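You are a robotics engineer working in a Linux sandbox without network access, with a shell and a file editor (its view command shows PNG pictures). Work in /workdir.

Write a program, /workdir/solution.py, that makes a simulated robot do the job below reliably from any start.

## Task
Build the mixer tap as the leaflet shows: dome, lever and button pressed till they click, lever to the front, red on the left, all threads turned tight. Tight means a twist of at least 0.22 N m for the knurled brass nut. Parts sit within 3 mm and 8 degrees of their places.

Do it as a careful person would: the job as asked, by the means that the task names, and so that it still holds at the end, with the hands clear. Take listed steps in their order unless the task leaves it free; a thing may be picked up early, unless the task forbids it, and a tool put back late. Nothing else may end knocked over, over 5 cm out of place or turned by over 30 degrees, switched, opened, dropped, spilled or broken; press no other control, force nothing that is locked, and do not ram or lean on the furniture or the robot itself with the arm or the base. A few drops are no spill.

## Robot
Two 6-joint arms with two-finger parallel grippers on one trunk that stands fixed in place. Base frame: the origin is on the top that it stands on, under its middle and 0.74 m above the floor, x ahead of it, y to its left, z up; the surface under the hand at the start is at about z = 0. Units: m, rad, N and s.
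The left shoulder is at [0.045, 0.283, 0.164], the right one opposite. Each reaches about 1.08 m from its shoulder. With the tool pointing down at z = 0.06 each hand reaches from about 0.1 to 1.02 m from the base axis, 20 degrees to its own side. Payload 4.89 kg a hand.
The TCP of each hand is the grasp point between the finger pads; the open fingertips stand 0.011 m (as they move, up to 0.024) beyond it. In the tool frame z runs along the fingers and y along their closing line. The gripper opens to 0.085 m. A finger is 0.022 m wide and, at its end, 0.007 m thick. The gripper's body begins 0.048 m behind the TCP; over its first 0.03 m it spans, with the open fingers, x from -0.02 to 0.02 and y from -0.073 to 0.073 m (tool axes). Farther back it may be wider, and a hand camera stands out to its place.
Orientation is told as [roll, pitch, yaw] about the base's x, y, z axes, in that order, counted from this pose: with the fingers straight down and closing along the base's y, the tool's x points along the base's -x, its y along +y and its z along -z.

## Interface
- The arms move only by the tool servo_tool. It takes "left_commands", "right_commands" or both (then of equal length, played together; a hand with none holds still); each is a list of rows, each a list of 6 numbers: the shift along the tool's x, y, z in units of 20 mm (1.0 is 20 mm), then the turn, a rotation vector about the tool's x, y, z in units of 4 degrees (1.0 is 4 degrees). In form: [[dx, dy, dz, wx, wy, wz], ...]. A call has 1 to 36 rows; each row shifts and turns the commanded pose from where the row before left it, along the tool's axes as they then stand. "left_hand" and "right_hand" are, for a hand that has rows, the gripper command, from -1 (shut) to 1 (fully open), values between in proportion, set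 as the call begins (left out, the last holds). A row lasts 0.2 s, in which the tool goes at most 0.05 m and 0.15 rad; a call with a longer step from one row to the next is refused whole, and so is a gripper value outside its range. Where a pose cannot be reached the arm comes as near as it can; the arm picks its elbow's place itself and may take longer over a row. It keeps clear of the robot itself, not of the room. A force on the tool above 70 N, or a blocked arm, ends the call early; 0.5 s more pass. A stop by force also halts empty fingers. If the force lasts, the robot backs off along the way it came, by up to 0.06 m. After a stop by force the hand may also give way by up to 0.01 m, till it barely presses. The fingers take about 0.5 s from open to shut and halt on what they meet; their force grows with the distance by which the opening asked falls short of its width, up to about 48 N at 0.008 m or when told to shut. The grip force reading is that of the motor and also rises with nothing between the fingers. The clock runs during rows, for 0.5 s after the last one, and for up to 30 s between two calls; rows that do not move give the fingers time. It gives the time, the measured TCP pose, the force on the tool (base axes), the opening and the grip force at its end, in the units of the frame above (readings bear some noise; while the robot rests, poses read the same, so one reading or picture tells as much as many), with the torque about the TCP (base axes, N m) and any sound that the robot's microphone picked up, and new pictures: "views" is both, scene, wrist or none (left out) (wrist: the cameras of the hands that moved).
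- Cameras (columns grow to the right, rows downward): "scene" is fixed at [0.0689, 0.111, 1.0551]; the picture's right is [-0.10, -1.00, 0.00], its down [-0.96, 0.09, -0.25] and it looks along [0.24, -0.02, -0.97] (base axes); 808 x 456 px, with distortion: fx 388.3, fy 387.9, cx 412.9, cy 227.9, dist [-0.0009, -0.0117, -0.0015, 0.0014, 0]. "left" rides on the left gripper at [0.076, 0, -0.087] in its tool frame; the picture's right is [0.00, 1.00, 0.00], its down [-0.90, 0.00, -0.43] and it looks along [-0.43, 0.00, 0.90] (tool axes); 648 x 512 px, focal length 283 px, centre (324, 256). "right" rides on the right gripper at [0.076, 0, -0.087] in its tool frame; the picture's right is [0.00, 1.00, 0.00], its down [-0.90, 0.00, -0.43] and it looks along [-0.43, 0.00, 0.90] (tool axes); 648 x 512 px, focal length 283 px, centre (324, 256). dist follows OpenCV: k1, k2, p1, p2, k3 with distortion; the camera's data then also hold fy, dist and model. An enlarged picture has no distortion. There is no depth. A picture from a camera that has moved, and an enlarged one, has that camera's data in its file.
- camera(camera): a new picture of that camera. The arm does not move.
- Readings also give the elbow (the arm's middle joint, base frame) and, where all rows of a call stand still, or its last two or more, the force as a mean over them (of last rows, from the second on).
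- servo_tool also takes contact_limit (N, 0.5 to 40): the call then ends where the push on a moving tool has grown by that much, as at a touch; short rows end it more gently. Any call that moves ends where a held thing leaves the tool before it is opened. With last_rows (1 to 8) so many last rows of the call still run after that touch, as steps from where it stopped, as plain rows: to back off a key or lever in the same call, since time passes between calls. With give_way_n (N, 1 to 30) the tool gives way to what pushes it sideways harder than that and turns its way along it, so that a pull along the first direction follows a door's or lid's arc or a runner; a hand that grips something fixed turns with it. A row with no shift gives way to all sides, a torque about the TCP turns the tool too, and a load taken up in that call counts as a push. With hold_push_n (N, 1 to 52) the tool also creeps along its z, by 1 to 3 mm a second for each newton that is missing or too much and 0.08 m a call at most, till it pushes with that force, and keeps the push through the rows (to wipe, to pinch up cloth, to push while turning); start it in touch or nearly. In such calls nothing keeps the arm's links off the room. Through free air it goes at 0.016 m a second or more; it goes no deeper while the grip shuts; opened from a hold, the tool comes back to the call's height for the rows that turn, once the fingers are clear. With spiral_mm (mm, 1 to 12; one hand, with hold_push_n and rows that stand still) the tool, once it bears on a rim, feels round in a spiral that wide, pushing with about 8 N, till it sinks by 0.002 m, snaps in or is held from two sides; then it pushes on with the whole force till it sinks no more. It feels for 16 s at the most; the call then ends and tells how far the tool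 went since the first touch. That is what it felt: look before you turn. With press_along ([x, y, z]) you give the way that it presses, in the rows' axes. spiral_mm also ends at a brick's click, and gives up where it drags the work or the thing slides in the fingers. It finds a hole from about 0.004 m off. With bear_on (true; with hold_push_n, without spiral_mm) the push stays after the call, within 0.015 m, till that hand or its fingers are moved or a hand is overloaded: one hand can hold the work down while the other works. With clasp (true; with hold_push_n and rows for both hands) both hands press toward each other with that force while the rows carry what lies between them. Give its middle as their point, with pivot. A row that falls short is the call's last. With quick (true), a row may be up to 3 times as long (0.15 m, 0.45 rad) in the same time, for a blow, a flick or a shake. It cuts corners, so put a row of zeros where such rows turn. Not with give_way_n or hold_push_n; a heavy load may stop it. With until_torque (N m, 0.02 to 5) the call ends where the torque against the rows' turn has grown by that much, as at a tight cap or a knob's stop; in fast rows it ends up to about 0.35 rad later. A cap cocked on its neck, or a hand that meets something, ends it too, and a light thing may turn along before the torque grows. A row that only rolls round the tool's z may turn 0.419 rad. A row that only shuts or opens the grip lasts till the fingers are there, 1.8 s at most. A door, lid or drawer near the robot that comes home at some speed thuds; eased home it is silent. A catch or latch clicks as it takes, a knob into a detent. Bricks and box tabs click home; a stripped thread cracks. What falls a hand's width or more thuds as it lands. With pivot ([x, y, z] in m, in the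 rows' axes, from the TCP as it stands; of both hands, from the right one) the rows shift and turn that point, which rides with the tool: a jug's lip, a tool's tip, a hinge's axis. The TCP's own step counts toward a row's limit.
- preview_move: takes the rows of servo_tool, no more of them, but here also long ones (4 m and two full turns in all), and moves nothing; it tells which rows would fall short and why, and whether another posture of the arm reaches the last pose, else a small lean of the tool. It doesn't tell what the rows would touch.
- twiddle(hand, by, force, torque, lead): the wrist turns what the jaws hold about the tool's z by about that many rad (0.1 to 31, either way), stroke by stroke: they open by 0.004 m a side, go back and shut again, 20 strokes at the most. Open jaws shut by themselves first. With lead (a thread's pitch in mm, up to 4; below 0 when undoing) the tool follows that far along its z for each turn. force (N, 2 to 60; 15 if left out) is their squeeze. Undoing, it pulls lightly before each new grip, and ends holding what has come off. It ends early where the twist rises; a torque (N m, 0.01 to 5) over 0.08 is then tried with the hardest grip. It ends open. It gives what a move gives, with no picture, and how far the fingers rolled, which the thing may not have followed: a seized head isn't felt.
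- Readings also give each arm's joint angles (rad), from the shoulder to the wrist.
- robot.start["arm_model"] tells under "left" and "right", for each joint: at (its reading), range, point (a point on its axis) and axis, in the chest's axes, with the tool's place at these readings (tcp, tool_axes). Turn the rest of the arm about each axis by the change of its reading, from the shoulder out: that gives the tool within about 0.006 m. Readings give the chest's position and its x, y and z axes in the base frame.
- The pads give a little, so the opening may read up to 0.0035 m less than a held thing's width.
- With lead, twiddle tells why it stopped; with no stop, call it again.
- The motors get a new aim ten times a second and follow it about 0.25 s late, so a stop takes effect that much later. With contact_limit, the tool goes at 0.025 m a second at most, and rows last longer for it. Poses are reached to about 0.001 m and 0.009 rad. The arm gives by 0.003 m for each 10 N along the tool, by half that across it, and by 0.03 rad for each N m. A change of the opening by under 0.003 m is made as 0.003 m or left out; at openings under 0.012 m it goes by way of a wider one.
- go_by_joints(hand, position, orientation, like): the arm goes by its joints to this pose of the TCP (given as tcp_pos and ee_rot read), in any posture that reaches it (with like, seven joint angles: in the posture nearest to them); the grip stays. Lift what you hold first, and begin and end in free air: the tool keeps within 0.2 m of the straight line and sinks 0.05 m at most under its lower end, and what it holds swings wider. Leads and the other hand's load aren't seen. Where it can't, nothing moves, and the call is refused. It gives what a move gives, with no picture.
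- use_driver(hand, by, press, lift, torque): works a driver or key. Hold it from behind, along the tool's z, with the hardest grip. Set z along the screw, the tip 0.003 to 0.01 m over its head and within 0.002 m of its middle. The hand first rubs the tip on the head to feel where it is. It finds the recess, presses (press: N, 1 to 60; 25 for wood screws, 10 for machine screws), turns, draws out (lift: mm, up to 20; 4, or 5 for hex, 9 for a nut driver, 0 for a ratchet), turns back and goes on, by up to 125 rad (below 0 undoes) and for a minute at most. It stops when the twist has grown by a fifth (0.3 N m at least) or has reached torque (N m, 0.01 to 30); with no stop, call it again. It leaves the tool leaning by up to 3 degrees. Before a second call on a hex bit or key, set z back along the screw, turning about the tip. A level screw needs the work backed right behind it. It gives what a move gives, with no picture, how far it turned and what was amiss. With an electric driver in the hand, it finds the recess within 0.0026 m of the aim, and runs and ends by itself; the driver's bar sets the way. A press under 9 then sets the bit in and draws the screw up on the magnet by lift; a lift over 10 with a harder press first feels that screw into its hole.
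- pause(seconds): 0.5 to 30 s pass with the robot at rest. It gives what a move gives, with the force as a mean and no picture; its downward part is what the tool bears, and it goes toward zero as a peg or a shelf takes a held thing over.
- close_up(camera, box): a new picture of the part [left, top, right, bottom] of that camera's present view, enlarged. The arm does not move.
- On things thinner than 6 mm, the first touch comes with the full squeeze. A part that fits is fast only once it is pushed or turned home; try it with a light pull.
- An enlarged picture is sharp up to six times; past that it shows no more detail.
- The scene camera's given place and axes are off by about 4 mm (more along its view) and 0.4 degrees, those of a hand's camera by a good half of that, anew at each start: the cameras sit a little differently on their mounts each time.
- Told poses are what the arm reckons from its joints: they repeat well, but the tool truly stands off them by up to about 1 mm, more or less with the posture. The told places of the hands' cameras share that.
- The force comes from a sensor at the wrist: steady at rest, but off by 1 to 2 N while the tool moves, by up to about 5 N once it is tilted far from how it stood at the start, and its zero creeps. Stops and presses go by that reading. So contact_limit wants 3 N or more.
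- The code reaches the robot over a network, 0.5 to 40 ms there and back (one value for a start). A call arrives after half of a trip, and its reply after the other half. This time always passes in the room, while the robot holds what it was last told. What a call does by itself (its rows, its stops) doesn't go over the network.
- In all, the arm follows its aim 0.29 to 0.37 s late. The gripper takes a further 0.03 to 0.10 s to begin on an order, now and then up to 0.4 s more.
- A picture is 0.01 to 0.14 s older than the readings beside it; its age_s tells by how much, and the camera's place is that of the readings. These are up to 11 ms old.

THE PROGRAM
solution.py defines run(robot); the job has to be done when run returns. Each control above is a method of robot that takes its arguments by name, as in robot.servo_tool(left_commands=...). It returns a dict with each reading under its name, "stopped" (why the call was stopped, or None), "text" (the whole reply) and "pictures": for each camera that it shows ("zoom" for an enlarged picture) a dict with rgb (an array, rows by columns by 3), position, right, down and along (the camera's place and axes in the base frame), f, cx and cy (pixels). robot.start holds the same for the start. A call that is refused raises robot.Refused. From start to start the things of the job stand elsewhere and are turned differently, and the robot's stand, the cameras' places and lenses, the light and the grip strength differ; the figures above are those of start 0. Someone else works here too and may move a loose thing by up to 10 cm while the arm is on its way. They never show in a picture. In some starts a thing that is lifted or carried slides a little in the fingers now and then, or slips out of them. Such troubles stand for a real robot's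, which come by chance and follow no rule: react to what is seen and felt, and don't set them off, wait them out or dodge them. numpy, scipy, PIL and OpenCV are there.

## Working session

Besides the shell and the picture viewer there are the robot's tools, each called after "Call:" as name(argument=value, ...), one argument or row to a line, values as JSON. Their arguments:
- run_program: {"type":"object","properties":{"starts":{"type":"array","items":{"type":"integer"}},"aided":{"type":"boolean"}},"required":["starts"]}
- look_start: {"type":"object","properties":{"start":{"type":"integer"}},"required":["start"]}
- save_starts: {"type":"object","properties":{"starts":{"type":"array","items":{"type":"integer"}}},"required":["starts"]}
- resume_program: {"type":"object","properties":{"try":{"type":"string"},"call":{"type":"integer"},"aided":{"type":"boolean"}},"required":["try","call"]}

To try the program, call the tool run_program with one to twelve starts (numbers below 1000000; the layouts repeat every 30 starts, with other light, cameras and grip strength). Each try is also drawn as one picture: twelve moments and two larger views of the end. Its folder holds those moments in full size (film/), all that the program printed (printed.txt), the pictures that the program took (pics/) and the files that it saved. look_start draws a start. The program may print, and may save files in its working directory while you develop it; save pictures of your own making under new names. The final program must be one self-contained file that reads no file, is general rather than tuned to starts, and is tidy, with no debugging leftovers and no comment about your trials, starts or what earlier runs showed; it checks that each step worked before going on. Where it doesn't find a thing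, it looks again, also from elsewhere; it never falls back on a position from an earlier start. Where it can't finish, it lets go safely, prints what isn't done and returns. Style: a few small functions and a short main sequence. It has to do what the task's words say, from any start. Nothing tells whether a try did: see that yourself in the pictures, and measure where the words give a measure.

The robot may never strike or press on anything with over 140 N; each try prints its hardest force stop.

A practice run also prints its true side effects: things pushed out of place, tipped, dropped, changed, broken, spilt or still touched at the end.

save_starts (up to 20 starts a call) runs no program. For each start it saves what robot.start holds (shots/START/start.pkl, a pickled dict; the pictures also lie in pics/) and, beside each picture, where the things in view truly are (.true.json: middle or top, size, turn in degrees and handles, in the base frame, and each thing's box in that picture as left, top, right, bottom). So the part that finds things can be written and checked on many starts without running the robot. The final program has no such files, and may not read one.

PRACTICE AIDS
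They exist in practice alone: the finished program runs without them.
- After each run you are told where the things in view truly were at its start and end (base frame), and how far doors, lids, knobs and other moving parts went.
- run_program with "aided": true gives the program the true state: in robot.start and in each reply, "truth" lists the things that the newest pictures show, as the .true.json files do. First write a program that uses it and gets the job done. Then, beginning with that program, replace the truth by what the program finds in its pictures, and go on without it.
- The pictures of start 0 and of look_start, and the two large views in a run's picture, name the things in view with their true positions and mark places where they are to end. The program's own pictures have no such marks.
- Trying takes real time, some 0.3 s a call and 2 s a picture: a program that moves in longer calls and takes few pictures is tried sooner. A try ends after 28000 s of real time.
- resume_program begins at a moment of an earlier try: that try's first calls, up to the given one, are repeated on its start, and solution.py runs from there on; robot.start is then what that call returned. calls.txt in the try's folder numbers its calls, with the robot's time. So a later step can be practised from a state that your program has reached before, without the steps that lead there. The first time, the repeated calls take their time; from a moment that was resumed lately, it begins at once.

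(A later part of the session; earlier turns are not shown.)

```bash
cd /workdir; sed -n '30,150p' runs/021_start2/log.txt | cut -c1-230
```

```text
[83s c42]   search cartridge q=0.87 mid [229.82  76.72  42.29] yaw -20.1 tilt 1.4 TRUE [230.  76.  46.] yaw -21 tilt 0 7.0s
[83s c42] pick_up base ring
[98s c44] take left base ring grasp [-0.   0.  17.7] r[ -0.  -0. -15.] open 70 b=True
[98s c45]   fit base ring q=0.84  d=[-0.52 -0.    0.41] dr=[ 0.17 -0.04  0.  ] mid [254.8  155.01  26.11] yaw -0.1 tilt 0.2 TRUE [255. 155.  26.] yaw 0 tilt 0 pics [45]
[102s c47]     servo_tool {'contact_limit': 8} [254.8 154.9  38.7] F [0.2, 0.4, 0.2] w 70.5 []
[105s c49] put_on left
[108s c52]   fit base ring q=0.78 INHAND d=[-0.05 -0.12  0.02] dr=[0.01 0.01 0.  ] at [-0.15 -0.19 17.71] pics [52]
[108s c52]   fit base ring q=0.78 INHAND d=[-0.05 -0.12  0.02] dr=[0.02 0.02 0.  ] at [-0.14 -0.19 17.7 ] pics [52]
[108s c53]   fit COLUMN q=0.79  d=[ 0.45  0.12 -0.21] dr=[ 0.13 -0.22 -0.  ] at [385.6   19.97  -0.51] pics [53]
[113s c55]     servo_tool {'contact_limit': 7} [385.2  20.2 144.7] F [-0.6, 0.1, 0.3] w 56.1 ["stopped in row 7 (left hand): the force on the tool changed by as much as was asked; the commanded pose now lies on the row's line, as 
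[119s c56]     servo_tool {'hold_push_n': 10, 'spiral_mm': 3} [385.   20.   85.1] F [0.4, 0.4, 0.9] w 56.1 ['the left tool went since the first touch: [-0.0006, -0.0002, -0.0596]', 'stopped in row 6 (left hand): it sank and bears 
[122s c59] inspect left base ring
[125s c61]   fit base ring q=0.40  d=[-0.54  0.52 -3.08] dr=[-0.06  1.1  -0.  ] mid [384.66  20.34  69.3 ] yaw -0.1 tilt 0.6 TRUE [385.  20.  58.] yaw 0 tilt 0 pics [61]
[125s c62]   fit base ring q=0.75  d=[  0.2   -0.03 -14.17] dr=[-0.09 -0.2  -0.  ] mid [385.31  19.79  58.22] yaw -0.1 tilt 0.7 TRUE [385.  20.  58.] yaw 0 tilt 0 pics [62]
[125s c63]   fit base ring q=0.71  d=[-0.1   0.1  -0.04] dr=[ 0.17  0.36 -0.  ] mid [385.24  19.88  58.18] yaw -0.1 tilt 0.3 TRUE [385.  20.  58.] yaw 0 tilt 0 pics [63]
[125s c63]   -> proud 0.49
[125s c63] pick_up lower glide ring
[130s c65] take left lower glide ring grasp [-0.   0.  17.5] r[ -0.  -0. -45.] open 66 b=True
[130s c66]   fit lower glide ring q=0.79  d=[-0.5   0.24  0.74] dr=[ 0.06 -0.17  0.  ] mid [339.98 275.16  29.44] yaw -0.1 tilt 0.2 TRUE [340. 275.  29.] yaw 0 tilt 0 pics [66]
[133s c68]     servo_tool {'contact_limit': 8} [339.9 275.   45.4] F [0.8, 0.1, 0.4] w 66.0 []
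[137s c70] put_on left
[140s c73]   fit lower glide ring q=0.62 INHAND d=[ 0.17 -0.33 -0.03] dr=[-0.02  0.21  0.  ] at [ 0.33 -0.13 18.03] pics [73]
[140s c73]   fit lower glide ring q=0.62 INHAND d=[ 0.16 -0.33 -0.03] dr=[-0.02  0.21  0.  ] at [ 0.32 -0.13 18.03] pics [73]
[140s c74]   fit COLUMN q=0.77  d=[ 0.64 -0.12 -0.06] dr=[-0.04 -0.22  0.  ] at [385.79  19.74  -0.36] pics [74]
[145s c76]     servo_tool {'contact_limit': 7} [385.4  20.  144.9] F [0.6, -0.2, 0.9] w 51.9 ["stopped in row 7 (left hand): the force on the tool changed by as much as was asked; the commanded pose now lies on the row's line, as 
[153s c77]     servo_tool {'hold_push_n': 10, 'spiral_mm': 3} [384.9  20.2  89. ] F [0.8, -0.1, 1.4] w 51.9 ['the left tool went since the first touch: [-0.0005, 0.0004, 0.0]', 'stopped in row 6 (left hand): it sank and bears agai
[154s c78]     servo_tool {'contact_limit': 18} [385.   20.1  89. ] F [-0.2, 0.2, 5.6] w 51.9 []
[158s c81] inspect left lower glide ring
[160s c83]   fit lower glide ring q=0.59  d=[-2.03  1.22 -3.04] dr=[-0.59  1.94 -0.  ] mid [382.83  21.43  69.93] yaw -0.7 tilt 1.9 TRUE [385.  20.  65.] yaw 0 tilt 0 pics [83]
[160s c83]   -> proud 5.23
[160s c83] press left lower glide ring
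[165s c86]     servo_tool {'contact_limit': 5} [383.6  21.2  91.4] F [-0.5, 0.3, 4.8] w 46.5 []
[167s c87]     servo_tool {'hold_push_n': 20} [383.9  20.9  91. ] F [-1.1, 3.3, 20.0] w 46.8 []
[170s c88]     servo_tool {'hold_push_n': 35} [384.1  20.7  91.3] F [-5.1, 6.5, 34.3] w 46.8 []
[172s c89]     servo_tool {'hold_push_n': 50} [384.4  20.4  91.3] F [-7.8, 8.0, 51.1] w 46.8 []
[173s c90]   TROUBLE in press the left arm did not get there (None)
[173s c90] inspect left lower glide ring
[175s c92]   fit lower glide ring q=0.73  d=[ 2.29 -0.95 -4.55] dr=[ 1.42 -1.44  0.  ] mid [385.06  20.43  65.39] yaw -0.7 tilt 0.7 TRUE [385.  20.  65.] yaw 0 tilt 0 pics [92]
[175s c92]   -> proud 0.69
[175s c92] pick_up spout
[180s c94] take left spout grasp [ 0.   0.  53.5] r[ -0.  -0. -90.] open 66 b=True
[180s c96]   fit spout q=0.74  d=[0.06 0.15 0.36] dr=[-0.06 -0.09 -0.53] mid [386.41 184.94  48.63] yaw -0.6 tilt 0.1 TRUE [386. 185.  49.] yaw 0 tilt 0 pics [95, 96]
[184s c98]     servo_tool {'contact_limit': 8} [452.2 185.   67.8] F [0.0, 0.1, 0.5] w 66.0 []
[187s c100] put_on left
[190s c104]   fit spout q=0.76 INHAND d=[ 0.1  -0.55  0.01] dr=[-0.08 -0.03  0.5 ] at [ 0.02 -0.02 52.86] pics [103, 104]
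[190s c104]   fit spout q=0.73 INHAND d=[ 0.05 -0.53  0.06] dr=[-0.12 -0.06  6.94] at [-0.03  0.   52.9 ] pics [103, 104]
[190s c105]   fit COLUMN q=0.80  d=[ 0.84 -0.88  0.02] dr=[-0.26 -0.2  -0.  ] at [385.99  18.98  -0.29] pics [105]
[195s c107]     servo_tool {'contact_limit': 7} [385.3  19.3 175.8] F [0.8, 0.0, -3.7] w 54.0 []
[200s c108]     servo_tool {'contact_limit': 18} [385.7  19.7 120.1] F [-2.2, 5.9, 7.0] w 54.0 []
[204s c111] inspect left spout
[208s c114]   fit spout q=0.72  d=[0.17 0.14 0.27] dr=[-0.08 -1.56  1.26] mid [319.11  19.71  99.  ] yaw 1.0 tilt 1.5 TRUE [319.  19. 100.] yaw 0 tilt 1 pics [113, 114]
[208s c114]   -> proud 0.81
[208s c114] pick_up upper glide ring
[211s c116] take left upper glide ring grasp [-0.   0.  17.5] r[ -0.  -0. -45.] open 66 b=True
[211s c117]   fit lower glide ring q=0.81  d=[-0.31  0.05  0.62] dr=[ 0.12 -0.12 -0.  ] mid [250.17 275.07  29.33] yaw -0.1 tilt 0.2 TRUE [250. 275.  29.] yaw 0 tilt 0 pics [117]
[215s c119]     servo_tool {'contact_limit': 8} [250.8 275.4  44.6] F [0.3, -0.1, 0.3] w 66.3 []
[218s c121] put_on left
[222s c124]   fit lower glide ring q=0.62 INHAND d=[0.24 0.55 0.07] dr=[-0.02  0.08  0.  ] at [ 0.38 -0.14 17.65] pics [124]
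[222s c124]   fit lower glide ring q=0.62 INHAND d=[0.24 0.55 0.07] dr=[-0.02  0.09  0.  ] at [ 0.38 -0.14 17.65] pics [124]
[222s c125]   fit COLUMN q=0.76  d=[ 0.88 -0.87 -0.26] dr=[-0.14 -0.3   0.  ] at [386.03  18.98  -0.56] pics [125]
[227s c127]     servo_tool {'contact_limit': 7} [386.6  19.  145.6] F [-0.1, 0.3, 0.8] w 51.9 ["stopped in row 7 (left hand): the force on the tool changed by as much as was asked; the commanded pose now lies on the row's line, as
[231s c128]     servo_tool {'hold_push_n': 10, 'spiral_mm': 3} [386.1  19.6 131.1] F [-0.3, 0.3, 2.4] w 51.9 ['the left tool went since the first touch: [-0.0006, 0.0008, -0.0145]', 'stopped in row 6 (left hand): it sank and bears
[234s c131] inspect left upper glide ring
[236s c133]   fit lower glide ring q=0.67  d=[ 0.13  0.1  -2.34] dr=[ 0.64 -1.85 -0.  ] mid [385.54  19.77 113.22] yaw 0.0 tilt 1.1 TRUE [386.  20. 113.] yaw 0 tilt 1 pics [133]
[236s c133]   -> proud 0.52
[236s c133] pick_up cartridge
[242s c135] take left cartridge grasp [ 0.   0.  70.5] r[ -0.  -0. -90.] open 21 b=True
[242s c136]   fit cartridge q=0.97  d=[-0.01 -1.51  3.24] dr=[-1.48  0.09 -1.02] mid [230.04  75.62  45.68] yaw -21.1 tilt 0.1 TRUE [230.  76.  46.] yaw -21 tilt 0 pics [136]
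[247s c138]     servo_tool {'contact_limit': 8} [230.7  75.7  85.3] F [0.8, 0.4, 0.6] w 21.3 []
[249s c140] put_on left
[252s c143]   fit cartridge q=0.94 INHAND d=[ 0.15 -0.67 -0.29] dr=[ 0.03  0.03 -0.16] at [ 0.51 -0.32 70.32] pics [143]
[252s c143]   fit cartridge q=0.93 INHAND d=[ 0.15 -0.67 -0.29] dr=[ 0.03  0.03 -0.14] at [ 0.51 -0.32 70.32] pics [143]
[252s c144]   fit COLUMN q=0.69  d=[ 0.97 -1.13 -0.52] dr=[-0.29 -0.18 -0.  ] at [386.12  18.72  -0.82] pics [144]
[259s c146]     servo_tool {'contact_limit': 7} [386.1  18.6 197. ] F [0.0, 0.9, 1.1] w 8.7 ["stopped in row 7 (left hand): the force on the tool changed by as much as was asked; the commanded pose now lies on the row's line, as f
[261s c147]     servo_tool {'contact_limit': 18} [386.3  19.1 182.9] F [0.0, -0.3, 1.6] w 8.7 ["stopped in row 9 (left hand): the force on the tool changed by as much as was asked; the commanded pose now lies on the row's line, as
[264s c150] inspect left cartridge
[268s c152]   fit cartridge q=0.93  d=[-0.41  0.28  1.02] dr=[0.33 0.31 0.05] mid [384.22  19.65 144.52] yaw 0.0 tilt 0.8 TRUE [384.  19. 144.] yaw 0 tilt 1 pics [152]
[268s c152]   -> proud 18.91
[268s c152] press left cartridge
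[273s c155]     servo_tool {'contact_limit': 5} [385.5  19.7 199. ] F [0.5, -0.1, 1.1] w 0.0 ["stopped in row 5 (left hand): the force on the tool changed by as much as was asked; the commanded pose now lies on the row's line, as 
[276s c156]     servo_tool {'hold_push_n': 20} [386.1  18.9 198.3] F [-0.4, 1.8, 18.4] w 0.0 []
[278s c157]     servo_tool {'hold_push_n': 35} [385.8  19.5 186.3] F [-5.4, 3.2, 28.7] w 0.0 []
[280s c158]     servo_tool {'hold_push_n': 50} [385.5  19.4 181.2] F [-8.8, 7.5, 49.6] w 0.0 []
[281s c159]   TROUBLE in press the left arm did not get there (None)
[281s c159] inspect left cartridge
[283s c161]   fit cartridge q=0.47  d=[-2.84  4.92 -4.86] dr=[-2.29 -4.66  5.36] mid [379.69  25.2  139.19] yaw 5.4 tilt 4.4 TRUE [384.  19. 127.] yaw 0 tilt 2 pics [161]
[283s c161]   TROUBLE in inspect it does not sit on the tap
[283s c161] pick_up cartridge
[288s c163] take left cartridge grasp [ 0.   0.  70.5] r[ -0.  -0. -90.] open 21 b=True
[288s c164]   fit cartridge q=0.53  d=[ 3.89  0.18 -1.92] dr=[3.21 2.48 1.62] mid [384.44  24.49 137.62] yaw 7.0 tilt 1.7 TRUE [384.  19. 127.] yaw 0 tilt 2 pics [164]
[293s c166]     servo_tool {'contact_limit': 8} [384.6  23.6 177.1] F [0.8, 0.1, 0.9] w 21.3 []
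[295s c168]     servo_tool {} [384.6  22.4 212.3] F [0.9, 0.5, -0.2] w 0.0 ['stopped in row 4 (left hand): the held thing left the tool; the commanded pose is now the measured one']
[296s c169]   TROUBLE in pick_up it slipped out of the fingers
[296s c169] survey
[308s c186]   fit nut q=0.89  d=[-0.01 -0.23 -0.61] dr=[ 0.69  0.03 -0.  ] mid [ 349.95 -130.42   25.58] yaw -0.1 tilt 0.7 TRUE [ 350. -130.   26.] yaw 0 tilt 0 pics ['top171', 'top180']
[308s c186]   fit dome q=0.80  d=[ 0.34 -0.74 -1.23] dr=[ 0.25  0.01 -0.  ] mid [ 445.29 -131.     30.13] yaw -0.1 tilt 0.3 TRUE [ 445. -130.   32.] yaw 0 tilt 0 pics ['top171', 'top180']
[308s c186]   fit lever q=0.77  d=[ 0.11 -0.31 -0.33] dr=[ 1.34  0.87 -0.64] mid [ 404.69 -235.79   37.38] yaw -0.7 tilt 1.6 TRUE [ 404. -235.   38.] yaw 0 tilt 0 pics ['top171', 'top180']
[308s c186]   fit button q=0.87  d=[-0.23 -0.39 -1.44] dr=[ 0.09  0.73 -0.21] mid [ 254.72 -225.38   27.27] yaw -0.3 tilt 0.7 TRUE [ 255. -225.   29.] yaw 0 tilt 0 pics ['top171', 'top180']
[308s c186]   search cartridge q=0.40 mid [388.23  -9.5   80.63] yaw -85.1 tilt 1.6 TRUE [384.  20. 127.] yaw 3 tilt 0 7.0s
[308s c186] pick_up cartridge
[308s c186]   TROUBLE in pick_up no hand can get at it
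[308s c186] survey
[332s c203]   fit nut q=0.89  d=[ 0.81 -0.75 -2.32] dr=[0.14 0.26 0.  ] mid [ 350.8  -130.87   23.87] yaw -0.1 tilt 0.3 TRUE [ 350. -130.   26.] yaw 0 tilt 0 pics ['top188', 'top197']
[332s c203]   fit dome q=0.87  d=[ 1.41 -0.77 -2.44] dr=[-0.14 -0.43  0.  ] mid [ 446.31 -130.98   28.9 ] yaw -0.1 tilt 0.5 TRUE [ 445. -130.   32.] yaw 0 tilt 0 pics ['top188', 'top197']
[332s c203]   fit lever q=0.74  d=[ 1.28 -0.99 -2.35] dr=[-0.99 -0.13  0.23] mid [ 405.5  -236.01   34.62] yaw 0.2 tilt 1.0 TRUE [ 404. -235.   38.] yaw 0 tilt 0 pics ['top188', 'top197']
[332s c203]   fit button q=0.78  d=[ 0.53 -0.12 -1.67] dr=[-0.58  0.25  0.16] mid [ 255.4  -225.01   27.03] yaw 0.1 tilt 0.6 TRUE [ 255. -225.   29.] yaw 0 tilt 0 pics ['top188', 'top197']
[332s c203]   search cartridge q=0.68 mid [413.25  26.63  74.24] yaw -85.6 tilt 101.9 TRUE [384.  20. 127.] yaw 3 tilt 0 6.7s
[332s c203] pick_up cartridge
[332s c203]   TROUBLE in pick_up no hand can get at it
[332s c203] survey
[354s c220]   fit nut q=0.89  d=[ 0.63 -0.82 -2.31] dr=[ 0.63 -0.53  0.  ] mid [ 350.52 -131.01   23.88] yaw -0.1 tilt 0.8 TRUE [ 350. -130.   26.] yaw 0 tilt 0 pics ['top205', 'top214']
[354s c220]   fit dome q=0.89  d=[ 0.99 -0.94 -3.01] dr=[ 0.22  0.46 -0.  ] mid [ 446.01 -131.19   28.32] yaw -0.1 tilt 0.5 TRUE [ 445. -130.   32.] yaw 0 tilt 0 pics ['top205', 'top214']
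[354s c220]   fit lever q=0.78  d=[ 1.48 -1.69 -3.39] dr=[-1.33 -0.23  0.59] mid [ 405.65 -236.66   33.47] yaw 0.5 tilt 1.4 TRUE [ 404. -235.   38.] yaw 0 tilt 0 pics ['top205', 'top214']
[354s c220]   fit button q=0.80  d=[ 0.33 -1.02 -3.48] dr=[-0.25  0.31  0.07] mid [ 255.21 -225.96   25.22] yaw -0.0 tilt 0.4 TRUE [ 255. -225.   29.] yaw 0 tilt 0 pics ['top205', 'top214']
[354s c220]   search cartridge q=0.64 mid [382.89  30.36  75.51] yaw -7.0 tilt 21.5 TRUE [384.  20. 127.] yaw 3 tilt 0 5.4s
[354s c220] pick_up cartridge
[354s c220]   TROUBLE in pick_up no hand can get at it
[354s c220] survey
[372s c237]   fit nut q=0.89  d=[ 0.22  0.44 -1.28] dr=[ 0.2  -0.14 -0.  ] mid [ 350.16 -129.69   24.91] yaw -0.1 tilt 0.2 TRUE [ 350. -130.   26.] yaw 0 tilt 0 pics ['top222', 'top231']
[372s c237]   fit dome q=0.83  d=[ 0.43 -0.08 -1.91] dr=[0.37 0.44 0.  ] mid [ 445.44 -130.35   29.41] yaw -0.1 tilt 0.6 TRUE [ 445. -130.   32.] yaw 0 tilt 0 pics ['top222', 'top231']
[372s c237]   fit lever q=0.77  d=[ 0.54 -0.53 -0.94] dr=[-0.61 -0.05 -0.56] mid [ 404.76 -235.63   36.14] yaw -0.6 tilt 0.6 TRUE [ 404. -235.   38.] yaw 0 tilt 0 pics ['top222', 'top231']
```

```bash
cd /workdir; sed -n '53,58p;75,91p;145,148p;154,160p' runs/021_start2/calls.txt | cut -c1-400
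```

```text
53 109.0 s close_up
54 110.9 s servo_tool
55 113.1 s servo_tool
56 119.0 s servo_tool
57 119.9 s servo_tool
58 121.0 s servo_tool
75 142.7 s servo_tool
76 144.8 s servo_tool
77 153.1 s servo_tool
78 154.1 s servo_tool
79 155.0 s servo_tool
80 156.5 s servo_tool
81 157.8 s servo_tool
82 159.9 s servo_tool
83 159.9 s close_up
84 162.0 s servo_tool
85 163.3 s servo_tool
86 165.0 s servo_tool
87 167.3 s servo_tool
88 169.7 s servo_tool
89 171.9 s servo_tool
90 173.2 s servo_tool
91 175.4 s servo_tool
145 256.4 s servo_tool
146 258.6 s servo_tool
147 261.0 s servo_tool
148 261.9 s servo_tool
154 271.6 s servo_tool
155 273.3 s servo_tool
156 275.6 s servo_tool
157 277.9 s servo_tool
158 280.2 s servo_tool
159 281.3 s servo_tool
160 283.0 s servo_tool
```

```bash
cd /workdir; grep -n "TROUBLE\|servo_tool\|put_on\|press\|proud\|screw\|twiddle\|hand_over\|preview" runs/021_start0/log.txt | cut -c1-215 | head -90
```

```text
35:[116s c47]     servo_tool {'contact_limit': 8} [204.7 154.4  38.9] F [-0.2, 0.6, 0.8] w 64.4 []
36:[119s c49] put_on left
40:[127s c55]     servo_tool {'contact_limit': 7} [335.   19.4 142.1] F [-0.4, 0.9, -0.1] w 56.0 []
41:[131s c56]     servo_tool {'contact_limit': 18} [335.   19.4  86.6] F [-0.2, 0.7, -0.2] w 56.0 []
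44:[136s c61]   TROUBLE in inspect it does not sit on the tap
50:[142s c66]   TROUBLE in take it lies differently than it seemed
51:[142s c66]   TROUBLE in pick_up it lies differently than it seemed
54:[146s c68]   -> proud 0.76
58:[153s c73]     servo_tool {'contact_limit': 8} [291.1 274.6  44.8] F [-0.5, 0.8, 0.9] w 66.5 []
59:[156s c75] put_on left
63:[164s c81]     servo_tool {'contact_limit': 7} [335.2  18.9 144.8] F [0.3, 0.8, 0.3] w 52.2 ["stopped in row 7 (left hand): the force on the tool changed by as much as was asked; the commanded pose now lies on th
64:[169s c82]     servo_tool {'hold_push_n': 10, 'spiral_mm': 3} [335.6  19.   89.2] F [-0.1, 0.3, 1.9] w 52.2 ['the left tool went since the first touch: [0.0003, 0.0004, -0.0555]', 'stopped in row 6 (left hand): i
65:[170s c83]     servo_tool {'contact_limit': 18} [335.7  19.   89.2] F [-0.7, 1.0, 8.1] w 52.2 []
68:[175s c88]   -> proud 6.17
69:[175s c88] press left lower glide ring
70:[180s c91]     servo_tool {'contact_limit': 5} [333.5  20.9  91.7] F [-0.7, -0.7, 2.6] w 45.8 []
71:[183s c92]     servo_tool {'hold_push_n': 20} [333.9  20.6  91. ] F [-1.6, 0.9, 21.1] w 46.9 []
72:[185s c93]     servo_tool {'hold_push_n': 35} [334.2  20.4  91. ] F [-4.5, 3.8, 33.8] w 46.9 []
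73:[187s c94]     servo_tool {'hold_push_n': 50} [334.7  20.2  91.1] F [-7.7, 6.6, 49.1] w 46.9 []
74:[188s c95]   TROUBLE in press the left arm did not get there (None)
77:[190s c97]   -> proud 1.73
78:[190s c97] press left lower glide ring
79:[195s c100]     servo_tool {'contact_limit': 5} [334.5  20.   91.7] F [0.3, 0.2, 0.8] w 46.9 ["stopped in row 5 (left hand): the force on the tool changed by as much as was asked; the commanded pose now lies on t
80:[197s c101]     servo_tool {'hold_push_n': 20} [334.8  19.6  91.2] F [-2.1, 4.8, 18.0] w 47.6 []
81:[200s c102]     servo_tool {'hold_push_n': 35} [335.1  19.5  91.1] F [-6.3, 6.7, 36.7] w 47.6 []
82:[202s c103]     servo_tool {'hold_push_n': 50} [335.3  19.4  90.8] F [-9.0, 7.3, 52.2] w 47.6 []
83:[203s c104]     servo_tool {} [335.4  20.  148.6] F [-0.1, 0.9, 0.4] w 45.8 ['stopped in row 3 (left hand): the held thing left the tool; the commanded pose is now the measured one']
84:[203s c104]   TROUBLE in press the left arm did not get there (stopped in row 3 (left hand): the held thing left the tool; the commanded pose is now the measured one)
87:[205s c106]   -> proud 0.74
91:[213s c112]     servo_tool {'contact_limit': 8} [429.7 270.6  74.9] F [0.8, 0.9, 1.4] w 66.1 []
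92:[216s c114]     servo_tool {} [429.1 271.2 109.6] F [1.7, 0.5, 0.9] w 3.5 ['stopped in row 4 (left hand): the held thing left the tool; the commanded pose is now the measured one']
93:[217s c115]   TROUBLE in pick_up it slipped out of the fingers
105:[257s c139]     servo_tool {'contact_limit': 8} [416.2 266.1  75.7] F [2.0, 0.4, 1.8] w 66.5 []
106:[260s c141] put_on left
110:[271s c148]     servo_tool {'contact_limit': 7} [335.2  19.  177.9] F [0.0, 0.9, -3.8] w 53.9 []
111:[276s c149]     servo_tool {'contact_limit': 18} [335.6  19.1 121.6] F [-0.5, 1.5, -1.9] w 53.9 ["stopped in row 21 (left hand): the force on the tool changed by as much as was asked; the commanded pose now lies
114:[284s c155]   -> proud 1.44
118:[291s c160]     servo_tool {'contact_limit': 8} [201.6 274.5  45.6] F [0.0, 0.8, 1.0] w 66.5 []
119:[294s c162] put_on left
123:[302s c168]     servo_tool {'contact_limit': 7} [337.3  17.2 145.3] F [0.2, 1.5, 1.4] w 52.2 ["stopped in row 6 (left hand): the force on the tool changed by as much as was asked; the commanded pose now lies on 
124:[310s c169]     servo_tool {'hold_push_n': 10, 'spiral_mm': 3} [336.9  18.3 132.5] F [-0.4, 1.9, 2.6] w 52.2 ['the left tool went since the first touch: [-0.0001, 0.0012, -0.0007]', 'stopped in row 6 (left hand)
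127:[316s c174]   -> proud 1.33
131:[324s c179]     servo_tool {'contact_limit': 8} [154.9  76.9  85.3] F [-0.1, 0.8, 0.7] w 20.6 []
132:[327s c182]   TROUBLE in take the fingers missed it
133:[327s c182]   TROUBLE in pick_up the fingers missed it
139:[328s c187]   TROUBLE in take it is not where it was
140:[328s c187]   TROUBLE in pick_up it is not where it was
150:[367s c209]     servo_tool {'contact_limit': 8} [205.6  52.7  86.9] F [3.4, -1.1, 0.8] w 21.3 []
151:[370s c211] put_on right
155:[386s c218]     servo_tool {'contact_limit': 7} [334.7  14.4 195.5] F [0.7, 0.3, 0.4] w 8.8 []
156:[389s c219]     servo_tool {'contact_limit': 18} [335.1  14.2 166.7] F [-0.1, 1.7, 2.4] w 9.1 ["stopped in row 12 (right hand): the force on the tool changed by as much as was asked; the commanded pose now lies 
159:[399s c224]   -> proud 0.83
163:[407s c229]     servo_tool {'contact_limit': 8} [ 299.8 -131.6   43.5] F [1.1, -0.6, 0.4] w 61.6 []
164:[410s c231] put_on right
168:[417s c237]     servo_tool {'contact_limit': 7} [335.7  19.8 147.7] F [-0.6, -1.0, -0.5] w 49.7 []
169:[418s c238]     servo_tool {'contact_limit': 8} [335.1  19.4 146.1] F [-1.7, -1.1, -2.1] w 49.7 ["stopped in row 3 (right hand): the force on the tool changed by as much as was asked; the commanded pose now lies
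172:[423s c243]   -> proud 4.65
173:[423s c243] screw_tight right nut
174:[428s c245]     servo_tool {'contact_limit': 8} [335.5  19.5 146.2] F [1.0, 0.3, 0.3] w 61.6 []
175:[472s c246]     twiddle {} [335.1  19.3 144.5] F [1.2, 0.3, -0.5] w 73.5 ['fingers rolled: 12.008', 'strokes: 5']
176:[521s c247]     twiddle {} [334.9  19.4 143.3] F [1.1, -0.1, -0.2] w 73.5 ['fingers rolled: 7.103', 'strokes: 5', 'stopped: the twist at the wrist rose to the torque asked for']
179:[525s c250]   -> proud 1.41
183:[532s c255]     servo_tool {'contact_limit': 8} [ 395.5 -130.5   40.3] F [0.5, -0.9, 0.3] w 70.7 []
184:[535s c257] put_on right
188:[543s c263]     servo_tool {'contact_limit': 7} [335.5  20.5 148.3] F [0.4, -0.3, -0.4] w 56.7 []
189:[545s c264]     servo_tool {'contact_limit': 18} [335.7  20.1 138.5] F [-2.6, -3.2, 15.3] w 56.7 []
192:[550s c269]   -> proud 1.21
193:[550s c269] press right dome
194:[555s c272]     servo_tool {'contact_limit': 5} [335.2  19.4 165.9] F [0.4, -0.6, 0.4] w 27.6 ["stopped in row 5 (right hand): the force on the tool changed by as much as was asked; the commanded pose now lies o
195:[557s c273]     servo_tool {'hold_push_n': 20} [335.1  19.6 164.3] F [-3.1, -3.9, 18.1] w 28.3 ['heard: snap']
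196:[558s c274]   TROUBLE in press the right arm did not get there (None)
199:[560s c276]   -> proud 0.31
200:[560s c276] press right dome
201:[565s c279]     servo_tool {'contact_limit': 5} [335.   19.4 164.6] F [1.1, -1.0, 1.0] w 28.0 ["stopped in row 5 (right hand): the force on the tool changed by as much as was asked; the commanded pose now lies o
202:[567s c280]     servo_tool {'hold_push_n': 20} [334.9  19.5 164.2] F [-2.7, -4.4, 19.7] w 28.3 []
203:[570s c281]     servo_tool {'hold_push_n': 35} [335.   19.6 164.3] F [-5.2, -7.0, 35.0] w 27.3 []
204:[572s c282]     servo_tool {'hold_push_n': 50} [335.1  19.6 164.3] F [-7.8, -6.8, 50.5] w 27.3 []
205:[573s c283]     servo_tool {} [334.5  18.8 174.8] F [0.6, 0.4, -0.6] w 28.3 ['stopped in row 2 (right hand): the held thing left the tool; the commanded pose is now the measured one']
206:[573s c283]   TROUBLE in press the right arm did not get there (stopped in row 2 (right hand): the held thing left the tool; the commanded pose is now the measured one)
209:[575s c285]   -> proud 0.02
210:[575s c285] press right dome
211:[580s c288]     servo_tool {'contact_limit': 5} [335.2  19.5 164.7] F [1.6, 0.3, 1.1] w 27.6 ["stopped in row 5 (right hand): the force on the tool changed by as much as was asked; the commanded pose now lies on
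212:[582s c289]     servo_tool {'hold_push_n': 20} [335.2  19.5 164.4] F [-2.1, -3.4, 19.6] w 28.0 []
213:[584s c290]     servo_tool {'hold_push_n': 35} [335.3  19.6 164.2] F [-4.6, -5.7, 34.8] w 28.7 []
214:[586s c291]     servo_tool {'hold_push_n': 50} [335.3  19.7 164.4] F [-7.8, -9.0, 51.3] w 27.6 []
215:[587s c292]     servo_tool {} [335.2  18.6 172.5] F [1.3, -0.6, -0.3] w 28.0 ['stopped in row 2 (right hand): the held thing left the tool; the commanded pose is now the measured one']
216:[587s c292]   TROUBLE in press the right arm did not get there (stopped in row 2 (right hand): the held thing left the tool; the commanded pose is now the measured one)
219:[589s c294]   -> proud 0.11
220:[589s c294] press right dome
221:[594s c297]     servo_tool {'contact_limit': 5} [335.4  18.8 164.7] F [0.6, 0.3, 1.2] w 28.0 ["stopped in row 5 (right hand): the force on the tool changed by as much as was asked; the commanded pose now lies on
```

```bash
cd /workdir; sed -n '88,105p;128,159p' runs/021_start0/log.txt | cut -c1-215 | grep -v "pics \['top"
```

```text
[205s c106] pick_up spout
[209s c108] take left spout grasp [ 0.   0.  53.5] r[ -0.  -0. -90.] open 66 b=True
[209s c110]   fit spout q=0.79  d=[-1.45 -0.8   4.17] dr=[-0.45  0.35  0.49] mid [430.05 214.92  41.9 ] yaw 92.4 tilt 15.4 TRUE [432. 213.  38.] yaw 92 tilt 16 pics [109, 110]
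[213s c112]     servo_tool {'contact_limit': 8} [429.7 270.6  74.9] F [0.8, 0.9, 1.4] w 66.1 []
[216s c114]     servo_tool {} [429.1 271.2 109.6] F [1.7, 0.5, 0.9] w 3.5 ['stopped in row 4 (left hand): the held thing left the tool; the commanded pose is now the measured one']
[217s c115]   TROUBLE in pick_up it slipped out of the fingers
[217s c115] survey
[229s c132]   search spout q=0.72 mid [428.76 218.97  34.68] yaw 109.7 tilt 21.2 TRUE [435. 216.  32.] yaw 109 tilt 23 14.4s
[229s c132] pick_up spout
[253s c135] take left spout grasp [ 0.   0.  53.5] r[ -0.  -0. -90.] open 66 b=True
[253s c137]   fit spout q=0.79  d=[-0.85  0.58  2.72] dr=[-0.32 -1.47 -0.26] mid [427.46 219.44  35.45] yaw 109.5 tilt 22.7 TRUE [435. 216.  32.] yaw 109 tilt 23 pics [136, 137]
[257s c139]     servo_tool {'contact_limit': 8} [416.2 266.1  75.7] F [2.0, 0.4, 1.8] w 66.5 []
[316s c174] pick_up cartridge
[319s c176] take left cartridge grasp [ 0.  -0.  70.5] r[  0.  -0. 180.] open 21 b=True
[319s c177]   fit cartridge q=1.05  d=[-0.58  0.53 -1.56] dr=[ 0.4  -0.04 -0.47] mid [156.06  76.43  45.75] yaw 152.9 tilt 0.3 TRUE [157.  76.  46.] yaw 153 tilt 0 pics [177]
[324s c179]     servo_tool {'contact_limit': 8} [154.9  76.9  85.3] F [-0.1, 0.8, 0.7] w 20.6 []
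[327s c182]   TROUBLE in take the fingers missed it
[327s c182]   TROUBLE in pick_up the fingers missed it
[327s c182] pick_up cartridge
[328s c184] take left cartridge grasp [ 0.  -0.  70.5] r[  0.  -0. 180.] open 21 b=True
[328s c185]   fit cartridge q=0.01  d=[ 1.05 -3.27  0.7 ] dr=[ 2.52 -1.61 -4.57] mid [157.65  73.58  46.12] yaw 148.2 tilt 3.0 TRUE [205.  47.  46.] yaw 151 tilt 0 pics [185]
[328s c186]   fit cartridge q=0.05  d=[ -0.2  -11.55 -16.07] dr=[ -16.14   -9.53 -170.43] mid [149.89  64.37  27.65] yaw -19.1 tilt 12.6 TRUE [205.  47.  46.] yaw 151 tilt 0 pics [186]
[328s c187]   fit cartridge q=0.01  d=[ 2.4   0.18 -2.21] dr=[-4.16 -3.31 -4.05] mid [152.03  66.09  24.9 ] yaw -23.4 tilt 14.6 TRUE [205.  47.  46.] yaw 151 tilt 0 pics [187]
[328s c187]   TROUBLE in take it is not where it was
[328s c187]   TROUBLE in pick_up it is not where it was
[328s c187] survey
[345s c204]   search cartridge q=0.92 mid [203.92  47.79  46.  ] yaw 149.6 tilt 0.9 TRUE [205.  47.  46.] yaw 151 tilt 0 6.9s
[345s c204] pick_up cartridge
[362s c206] take right cartridge grasp [-0.   -5.73 72.09] r[ 28.19  28.19 -86.76] open 21 b=True
[362s c207]   fit cartridge q=0.96  d=[ 0.23 -0.45 -0.05] dr=[0.78 0.78 0.98] mid [204.06  47.67  46.01] yaw 150.6 tilt 0.3 TRUE [205.  47.  46.] yaw 151 tilt 0 pics [207]
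[367s c209]     servo_tool {'contact_limit': 8} [205.6  52.7  86.9] F [3.4, -1.1, 0.8] w 21.3 []
[370s c211] put_on right
[380s c215]   fit cartridge q=0.90 INHAND d=[0.21 0.2  0.1 ] dr=[ 0.23  0.12 -1.02] at [-37.32  -0.14  61.5 ] pics [215]
[380s c215]   fit cartridge q=0.90 INHAND d=[0.11 0.18 0.08] dr=[ 0.09  0.14 -0.98] at [-37.43  -0.16  61.48] pics [215]
[380s c216]   fit COLUMN q=0.73  d=[-0.9  -0.03 -0.13] dr=[ 0.    0.34 -0.  ] at [334.16  19.65  -0.2 ] pics [216]
[386s c218]     servo_tool {'contact_limit': 7} [334.7  14.4 195.5] F [0.7, 0.3, 0.4] w 8.8 []
[389s c219]     servo_tool {'contact_limit': 18} [335.1  14.2 166.7] F [-0.1, 1.7, 2.4] w 9.1 ["stopped in row 12 (right hand): the force on the tool changed by as much as was asked; the commanded pose now lies on t
[392s c222] inspect right cartridge
[399s c224]   fit cartridge q=0.95  d=[-0.39 -0.77  0.81] dr=[-0.14 -0.37  0.2 ] mid [333.35  19.28 126.72] yaw 0.2 tilt 0.3 TRUE [334.  20. 126.] yaw 0 tilt 0 pics [224]
[399s c224]   -> proud 0.83
```

```bash
cd /workdir; grep -v "pics \['top" runs/021_start10/log.txt | cut -c1-215 | awk '/pick_up cartridge/{f=1} f' | head -75
```

```text
[399s c298] pick_up cartridge
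[404s c300] take left cartridge grasp [ -0.   -11.93  15.25] r[ 64.84 -64.84  72.01] open 47 b=False
[404s c301]   fit cartridge q=0.84  d=[-0.06  0.02  1.8 ] dr=[-2.03 -0.26 -3.68] mid [477.13  -4.23  17.1 ] yaw -89.9 tilt 90.7 TRUE [477.  -4.  17.] yaw 180 tilt 90 pics [301]
[408s c303]     servo_tool {'contact_limit': 8} [461.7  -4.4  29.4] F [0.0, 0.1, -0.4] w 47.3 []
[412s c305] hand_over left
[412s c306]   fit cartridge q=0.86 INHAND d=[-0.13 -0.15  0.14] dr=[ 0.07  0.02 -2.29] at [13.92  0.08 14.23] pics [306]
[412s c306]   fit cartridge q=0.86 INHAND d=[-0.12 -0.15  0.13] dr=[ 0.07  0.03 -2.44] at [13.93  0.09 14.22] pics [306]
[427s c310] take right cartridge grasp [-0.   -0.5  70.76] r[  9.42   9.42 -89.64] open 21 b=True
[427s c311]   fit cartridge q=1.01  d=[0.42 0.49 0.36] dr=[ 0.13  0.08 -4.4 ] mid [337.25   6.5  280.03] yaw 174.6 tilt 38.8 TRUE [337.   2. 284.] yaw 171 tilt 39 pics [311]
[431s c313]     servo_tool {'contact_limit': 8} [336.9 -22.7 315.3] F [1.1, 0.3, 2.0] w 20.6 []
[434s c316] put_on right
[450s c321]   fit cartridge q=0.82 INHAND d=[-0.47 -0.25  3.35] dr=[-0.1  -0.   -0.46] at [-14.55  -0.02  72.6 ] pics [321]
[450s c321]   fit cartridge q=0.82 INHAND d=[-0.49 -0.25  3.41] dr=[-0.08 -0.   -0.45] at [-14.57  -0.02  72.66] pics [321]
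[450s c322]   fit COLUMN q=0.77  d=[0.51 0.28 0.22] dr=[0.13 0.06 0.  ] at [335.57  20.06   0.29] pics [322]
[456s c324]     servo_tool {'contact_limit': 7} [335.6  18.9 199.1] F [-0.5, 0.7, 2.0] w 8.8 []
[458s c325]     servo_tool {'contact_limit': 18} [336.   18.9 187. ] F [2.1, 0.4, 1.6] w 8.8 ["stopped in row 8 (right hand): the force on the tool changed by as much as was asked; the commanded pose now lies on the
[462s c328] inspect right cartridge
[469s c330]   fit cartridge q=1.00  d=[-0.87 -0.69 -0.32] dr=[-0.21  0.42  0.44] mid [333.92  19.6  143.55] yaw 0.7 tilt 0.3 TRUE [334.  20. 143.] yaw 1 tilt 0 pics [330]
[469s c330]   -> proud 17.52
[469s c330] press right cartridge
[474s c333]     servo_tool {'contact_limit': 5} [335.4  19.7 197.9] F [-0.7, 0.2, 1.1] w 0.0 ["stopped in row 5 (right hand): the force on the tool changed by as much as was asked; the commanded pose now lies on the
[476s c334]     servo_tool {'hold_push_n': 20} [336.2  20.2 197.1] F [-1.6, -0.5, 19.1] w 0.0 []
[478s c335]     servo_tool {'hold_push_n': 35} [335.9  20.  181.4] F [-3.7, -2.9, 31.7] w 0.0 []
[479s c336]   TROUBLE in press the right arm did not get there (None)
[479s c336] inspect right cartridge
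[481s c338]   fit cartridge q=0.57  d=[-1.27 -2.33 -6.61] dr=[ 2.58 -3.89 -3.35] mid [331.35  16.5  136.44] yaw -2.7 tilt 4.4 TRUE [334.  20. 127.] yaw 1 tilt 2 pics [338]
[481s c338]   -> proud 10.91
[481s c338] press right cartridge
[487s c341]     servo_tool {'contact_limit': 5} [334.6  17.2 188.6] F [0.0, 0.6, 0.4] w 0.0 []
[489s c342]     servo_tool {'hold_push_n': 20} [334.4  17.4 181.1] F [-3.4, -3.0, 19.3] w 0.0 []
[490s c343]   TROUBLE in press the right arm did not get there (None)
[490s c343] inspect right cartridge
[492s c345]   fit cartridge q=1.03  d=[ 0.76  1.29 -9.52] dr=[-3.36  4.71  3.44] mid [333.84  18.8  127.31] yaw 0.8 tilt 1.4 TRUE [334.  20. 127.] yaw 1 tilt 1 pics [345]
[492s c345]   -> proud 1.4
[492s c345] pick_up nut
[496s c347] take right nut grasp [-0.   -0.   22.71] r[ 0. -0. 45.] open 61.5 b=True
[496s c348]   fit nut q=0.82  d=[-0.7  -0.43  1.53] dr=[-0.73  0.64 -0.  ] mid [ 299.65 -130.6    28.1 ] yaw 0.1 tilt 1.0 TRUE [ 300. -130.   26.] yaw 0 tilt 0 pics [348]
[499s c350]     servo_tool {'contact_limit': 8} [ 300.  -130.2   43.2] F [-0.8, 0.4, 0.3] w 61.2 []
[502s c352]     servo_tool {} [ 299.7 -130.2   78.4] F [0.0, 0.5, 0.7] w 0.0 ['stopped in row 4 (right hand): the held thing left the tool; the commanded pose is now the measured one']
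[504s c353]   TROUBLE in pick_up it slipped out of the fingers
[504s c353] survey
[518s c370]   search nut q=0.95 mid [352.4   21.63  66.25] yaw -0.0 tilt 169.5 TRUE [ 293. -125.   27.] yaw 2 tilt 10 4.0s
[518s c370] pick_up nut
[518s c370]   TROUBLE in pick_up no hand can get at it
[518s c370] survey
[542s c387]   search nut q=0.86 mid [203.69 154.96  10.85] yaw 0.2 tilt 173.5 TRUE [ 293. -125.   27.] yaw 2 tilt 10 3.8s
[542s c387] pick_up nut
[542s c387]   TROUBLE in pick_up no hand can get at it
[542s c387] survey
[557s c404]   search nut q=0.00 mid [204.69 154.92  12.87] yaw 0.0 tilt 5.2 TRUE [ 293. -125.   27.] yaw 2 tilt 10 3.7s
[557s c404] survey
[575s c421]   search nut q=0.96 mid [352.08  21.77  70.44] yaw -0.5 tilt 164.0 TRUE [ 293. -125.   27.] yaw 2 tilt 10 4.1s
[575s c421] pick_up nut
[575s c421]   TROUBLE in pick_up no hand can get at it
[575s c421] survey
[601s c438]   search nut q=0.86 mid [203.97 154.79  10.96] yaw -0.0 tilt 4.7 TRUE [ 293. -125.   27.] yaw 2 tilt 10 4.0s
[601s c438] pick_up nut
[601s c438]   TROUBLE in pick_up no hand can get at it
[601s c438] survey
[617s c455]   search nut q=0.77 mid [205.03 152.7   12.1 ] yaw -0.1 tilt 173.2 TRUE [ 293. -125.   27.] yaw 2 tilt 10 4.0s
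[617s c455] pick_up nut
[617s c455]   TROUBLE in pick_up no hand can get at it
[617s c455] survey
[636s c472]   search nut q=0.97 mid [353.38  22.26  64.95] yaw -0.4 tilt 14.5 TRUE [ 293. -125.   27.] yaw 2 tilt 10 3.9s
[636s c472] pick_up nut
[636s c472]   TROUBLE in pick_up no hand can get at it
[636s c472] survey
[658s c489]   search nut q=0.91 mid [198.72 275.7   16.1 ] yaw -0.0 tilt 0.9 TRUE [ 293. -125.   27.] yaw 2 tilt 10 4.1s
[658s c489] pick_up nut
[658s c489]   TROUBLE in pick_up no hand can get at it
[658s c489] survey
[673s c506]   search nut q=0.00 mid [204.61 154.35  12.16] yaw 0.0 tilt 1.3 TRUE [ 293. -125.   27.] yaw 2 tilt 10 3.5s
[673s c506] survey
[691s c523]   search nut q=0.00 mid [352.78  23.11  60.5 ] yaw -0.1 tilt 5.8 TRUE [ 293. -125.   27.] yaw 2 tilt 10 3.8s
[691s c523] survey
```

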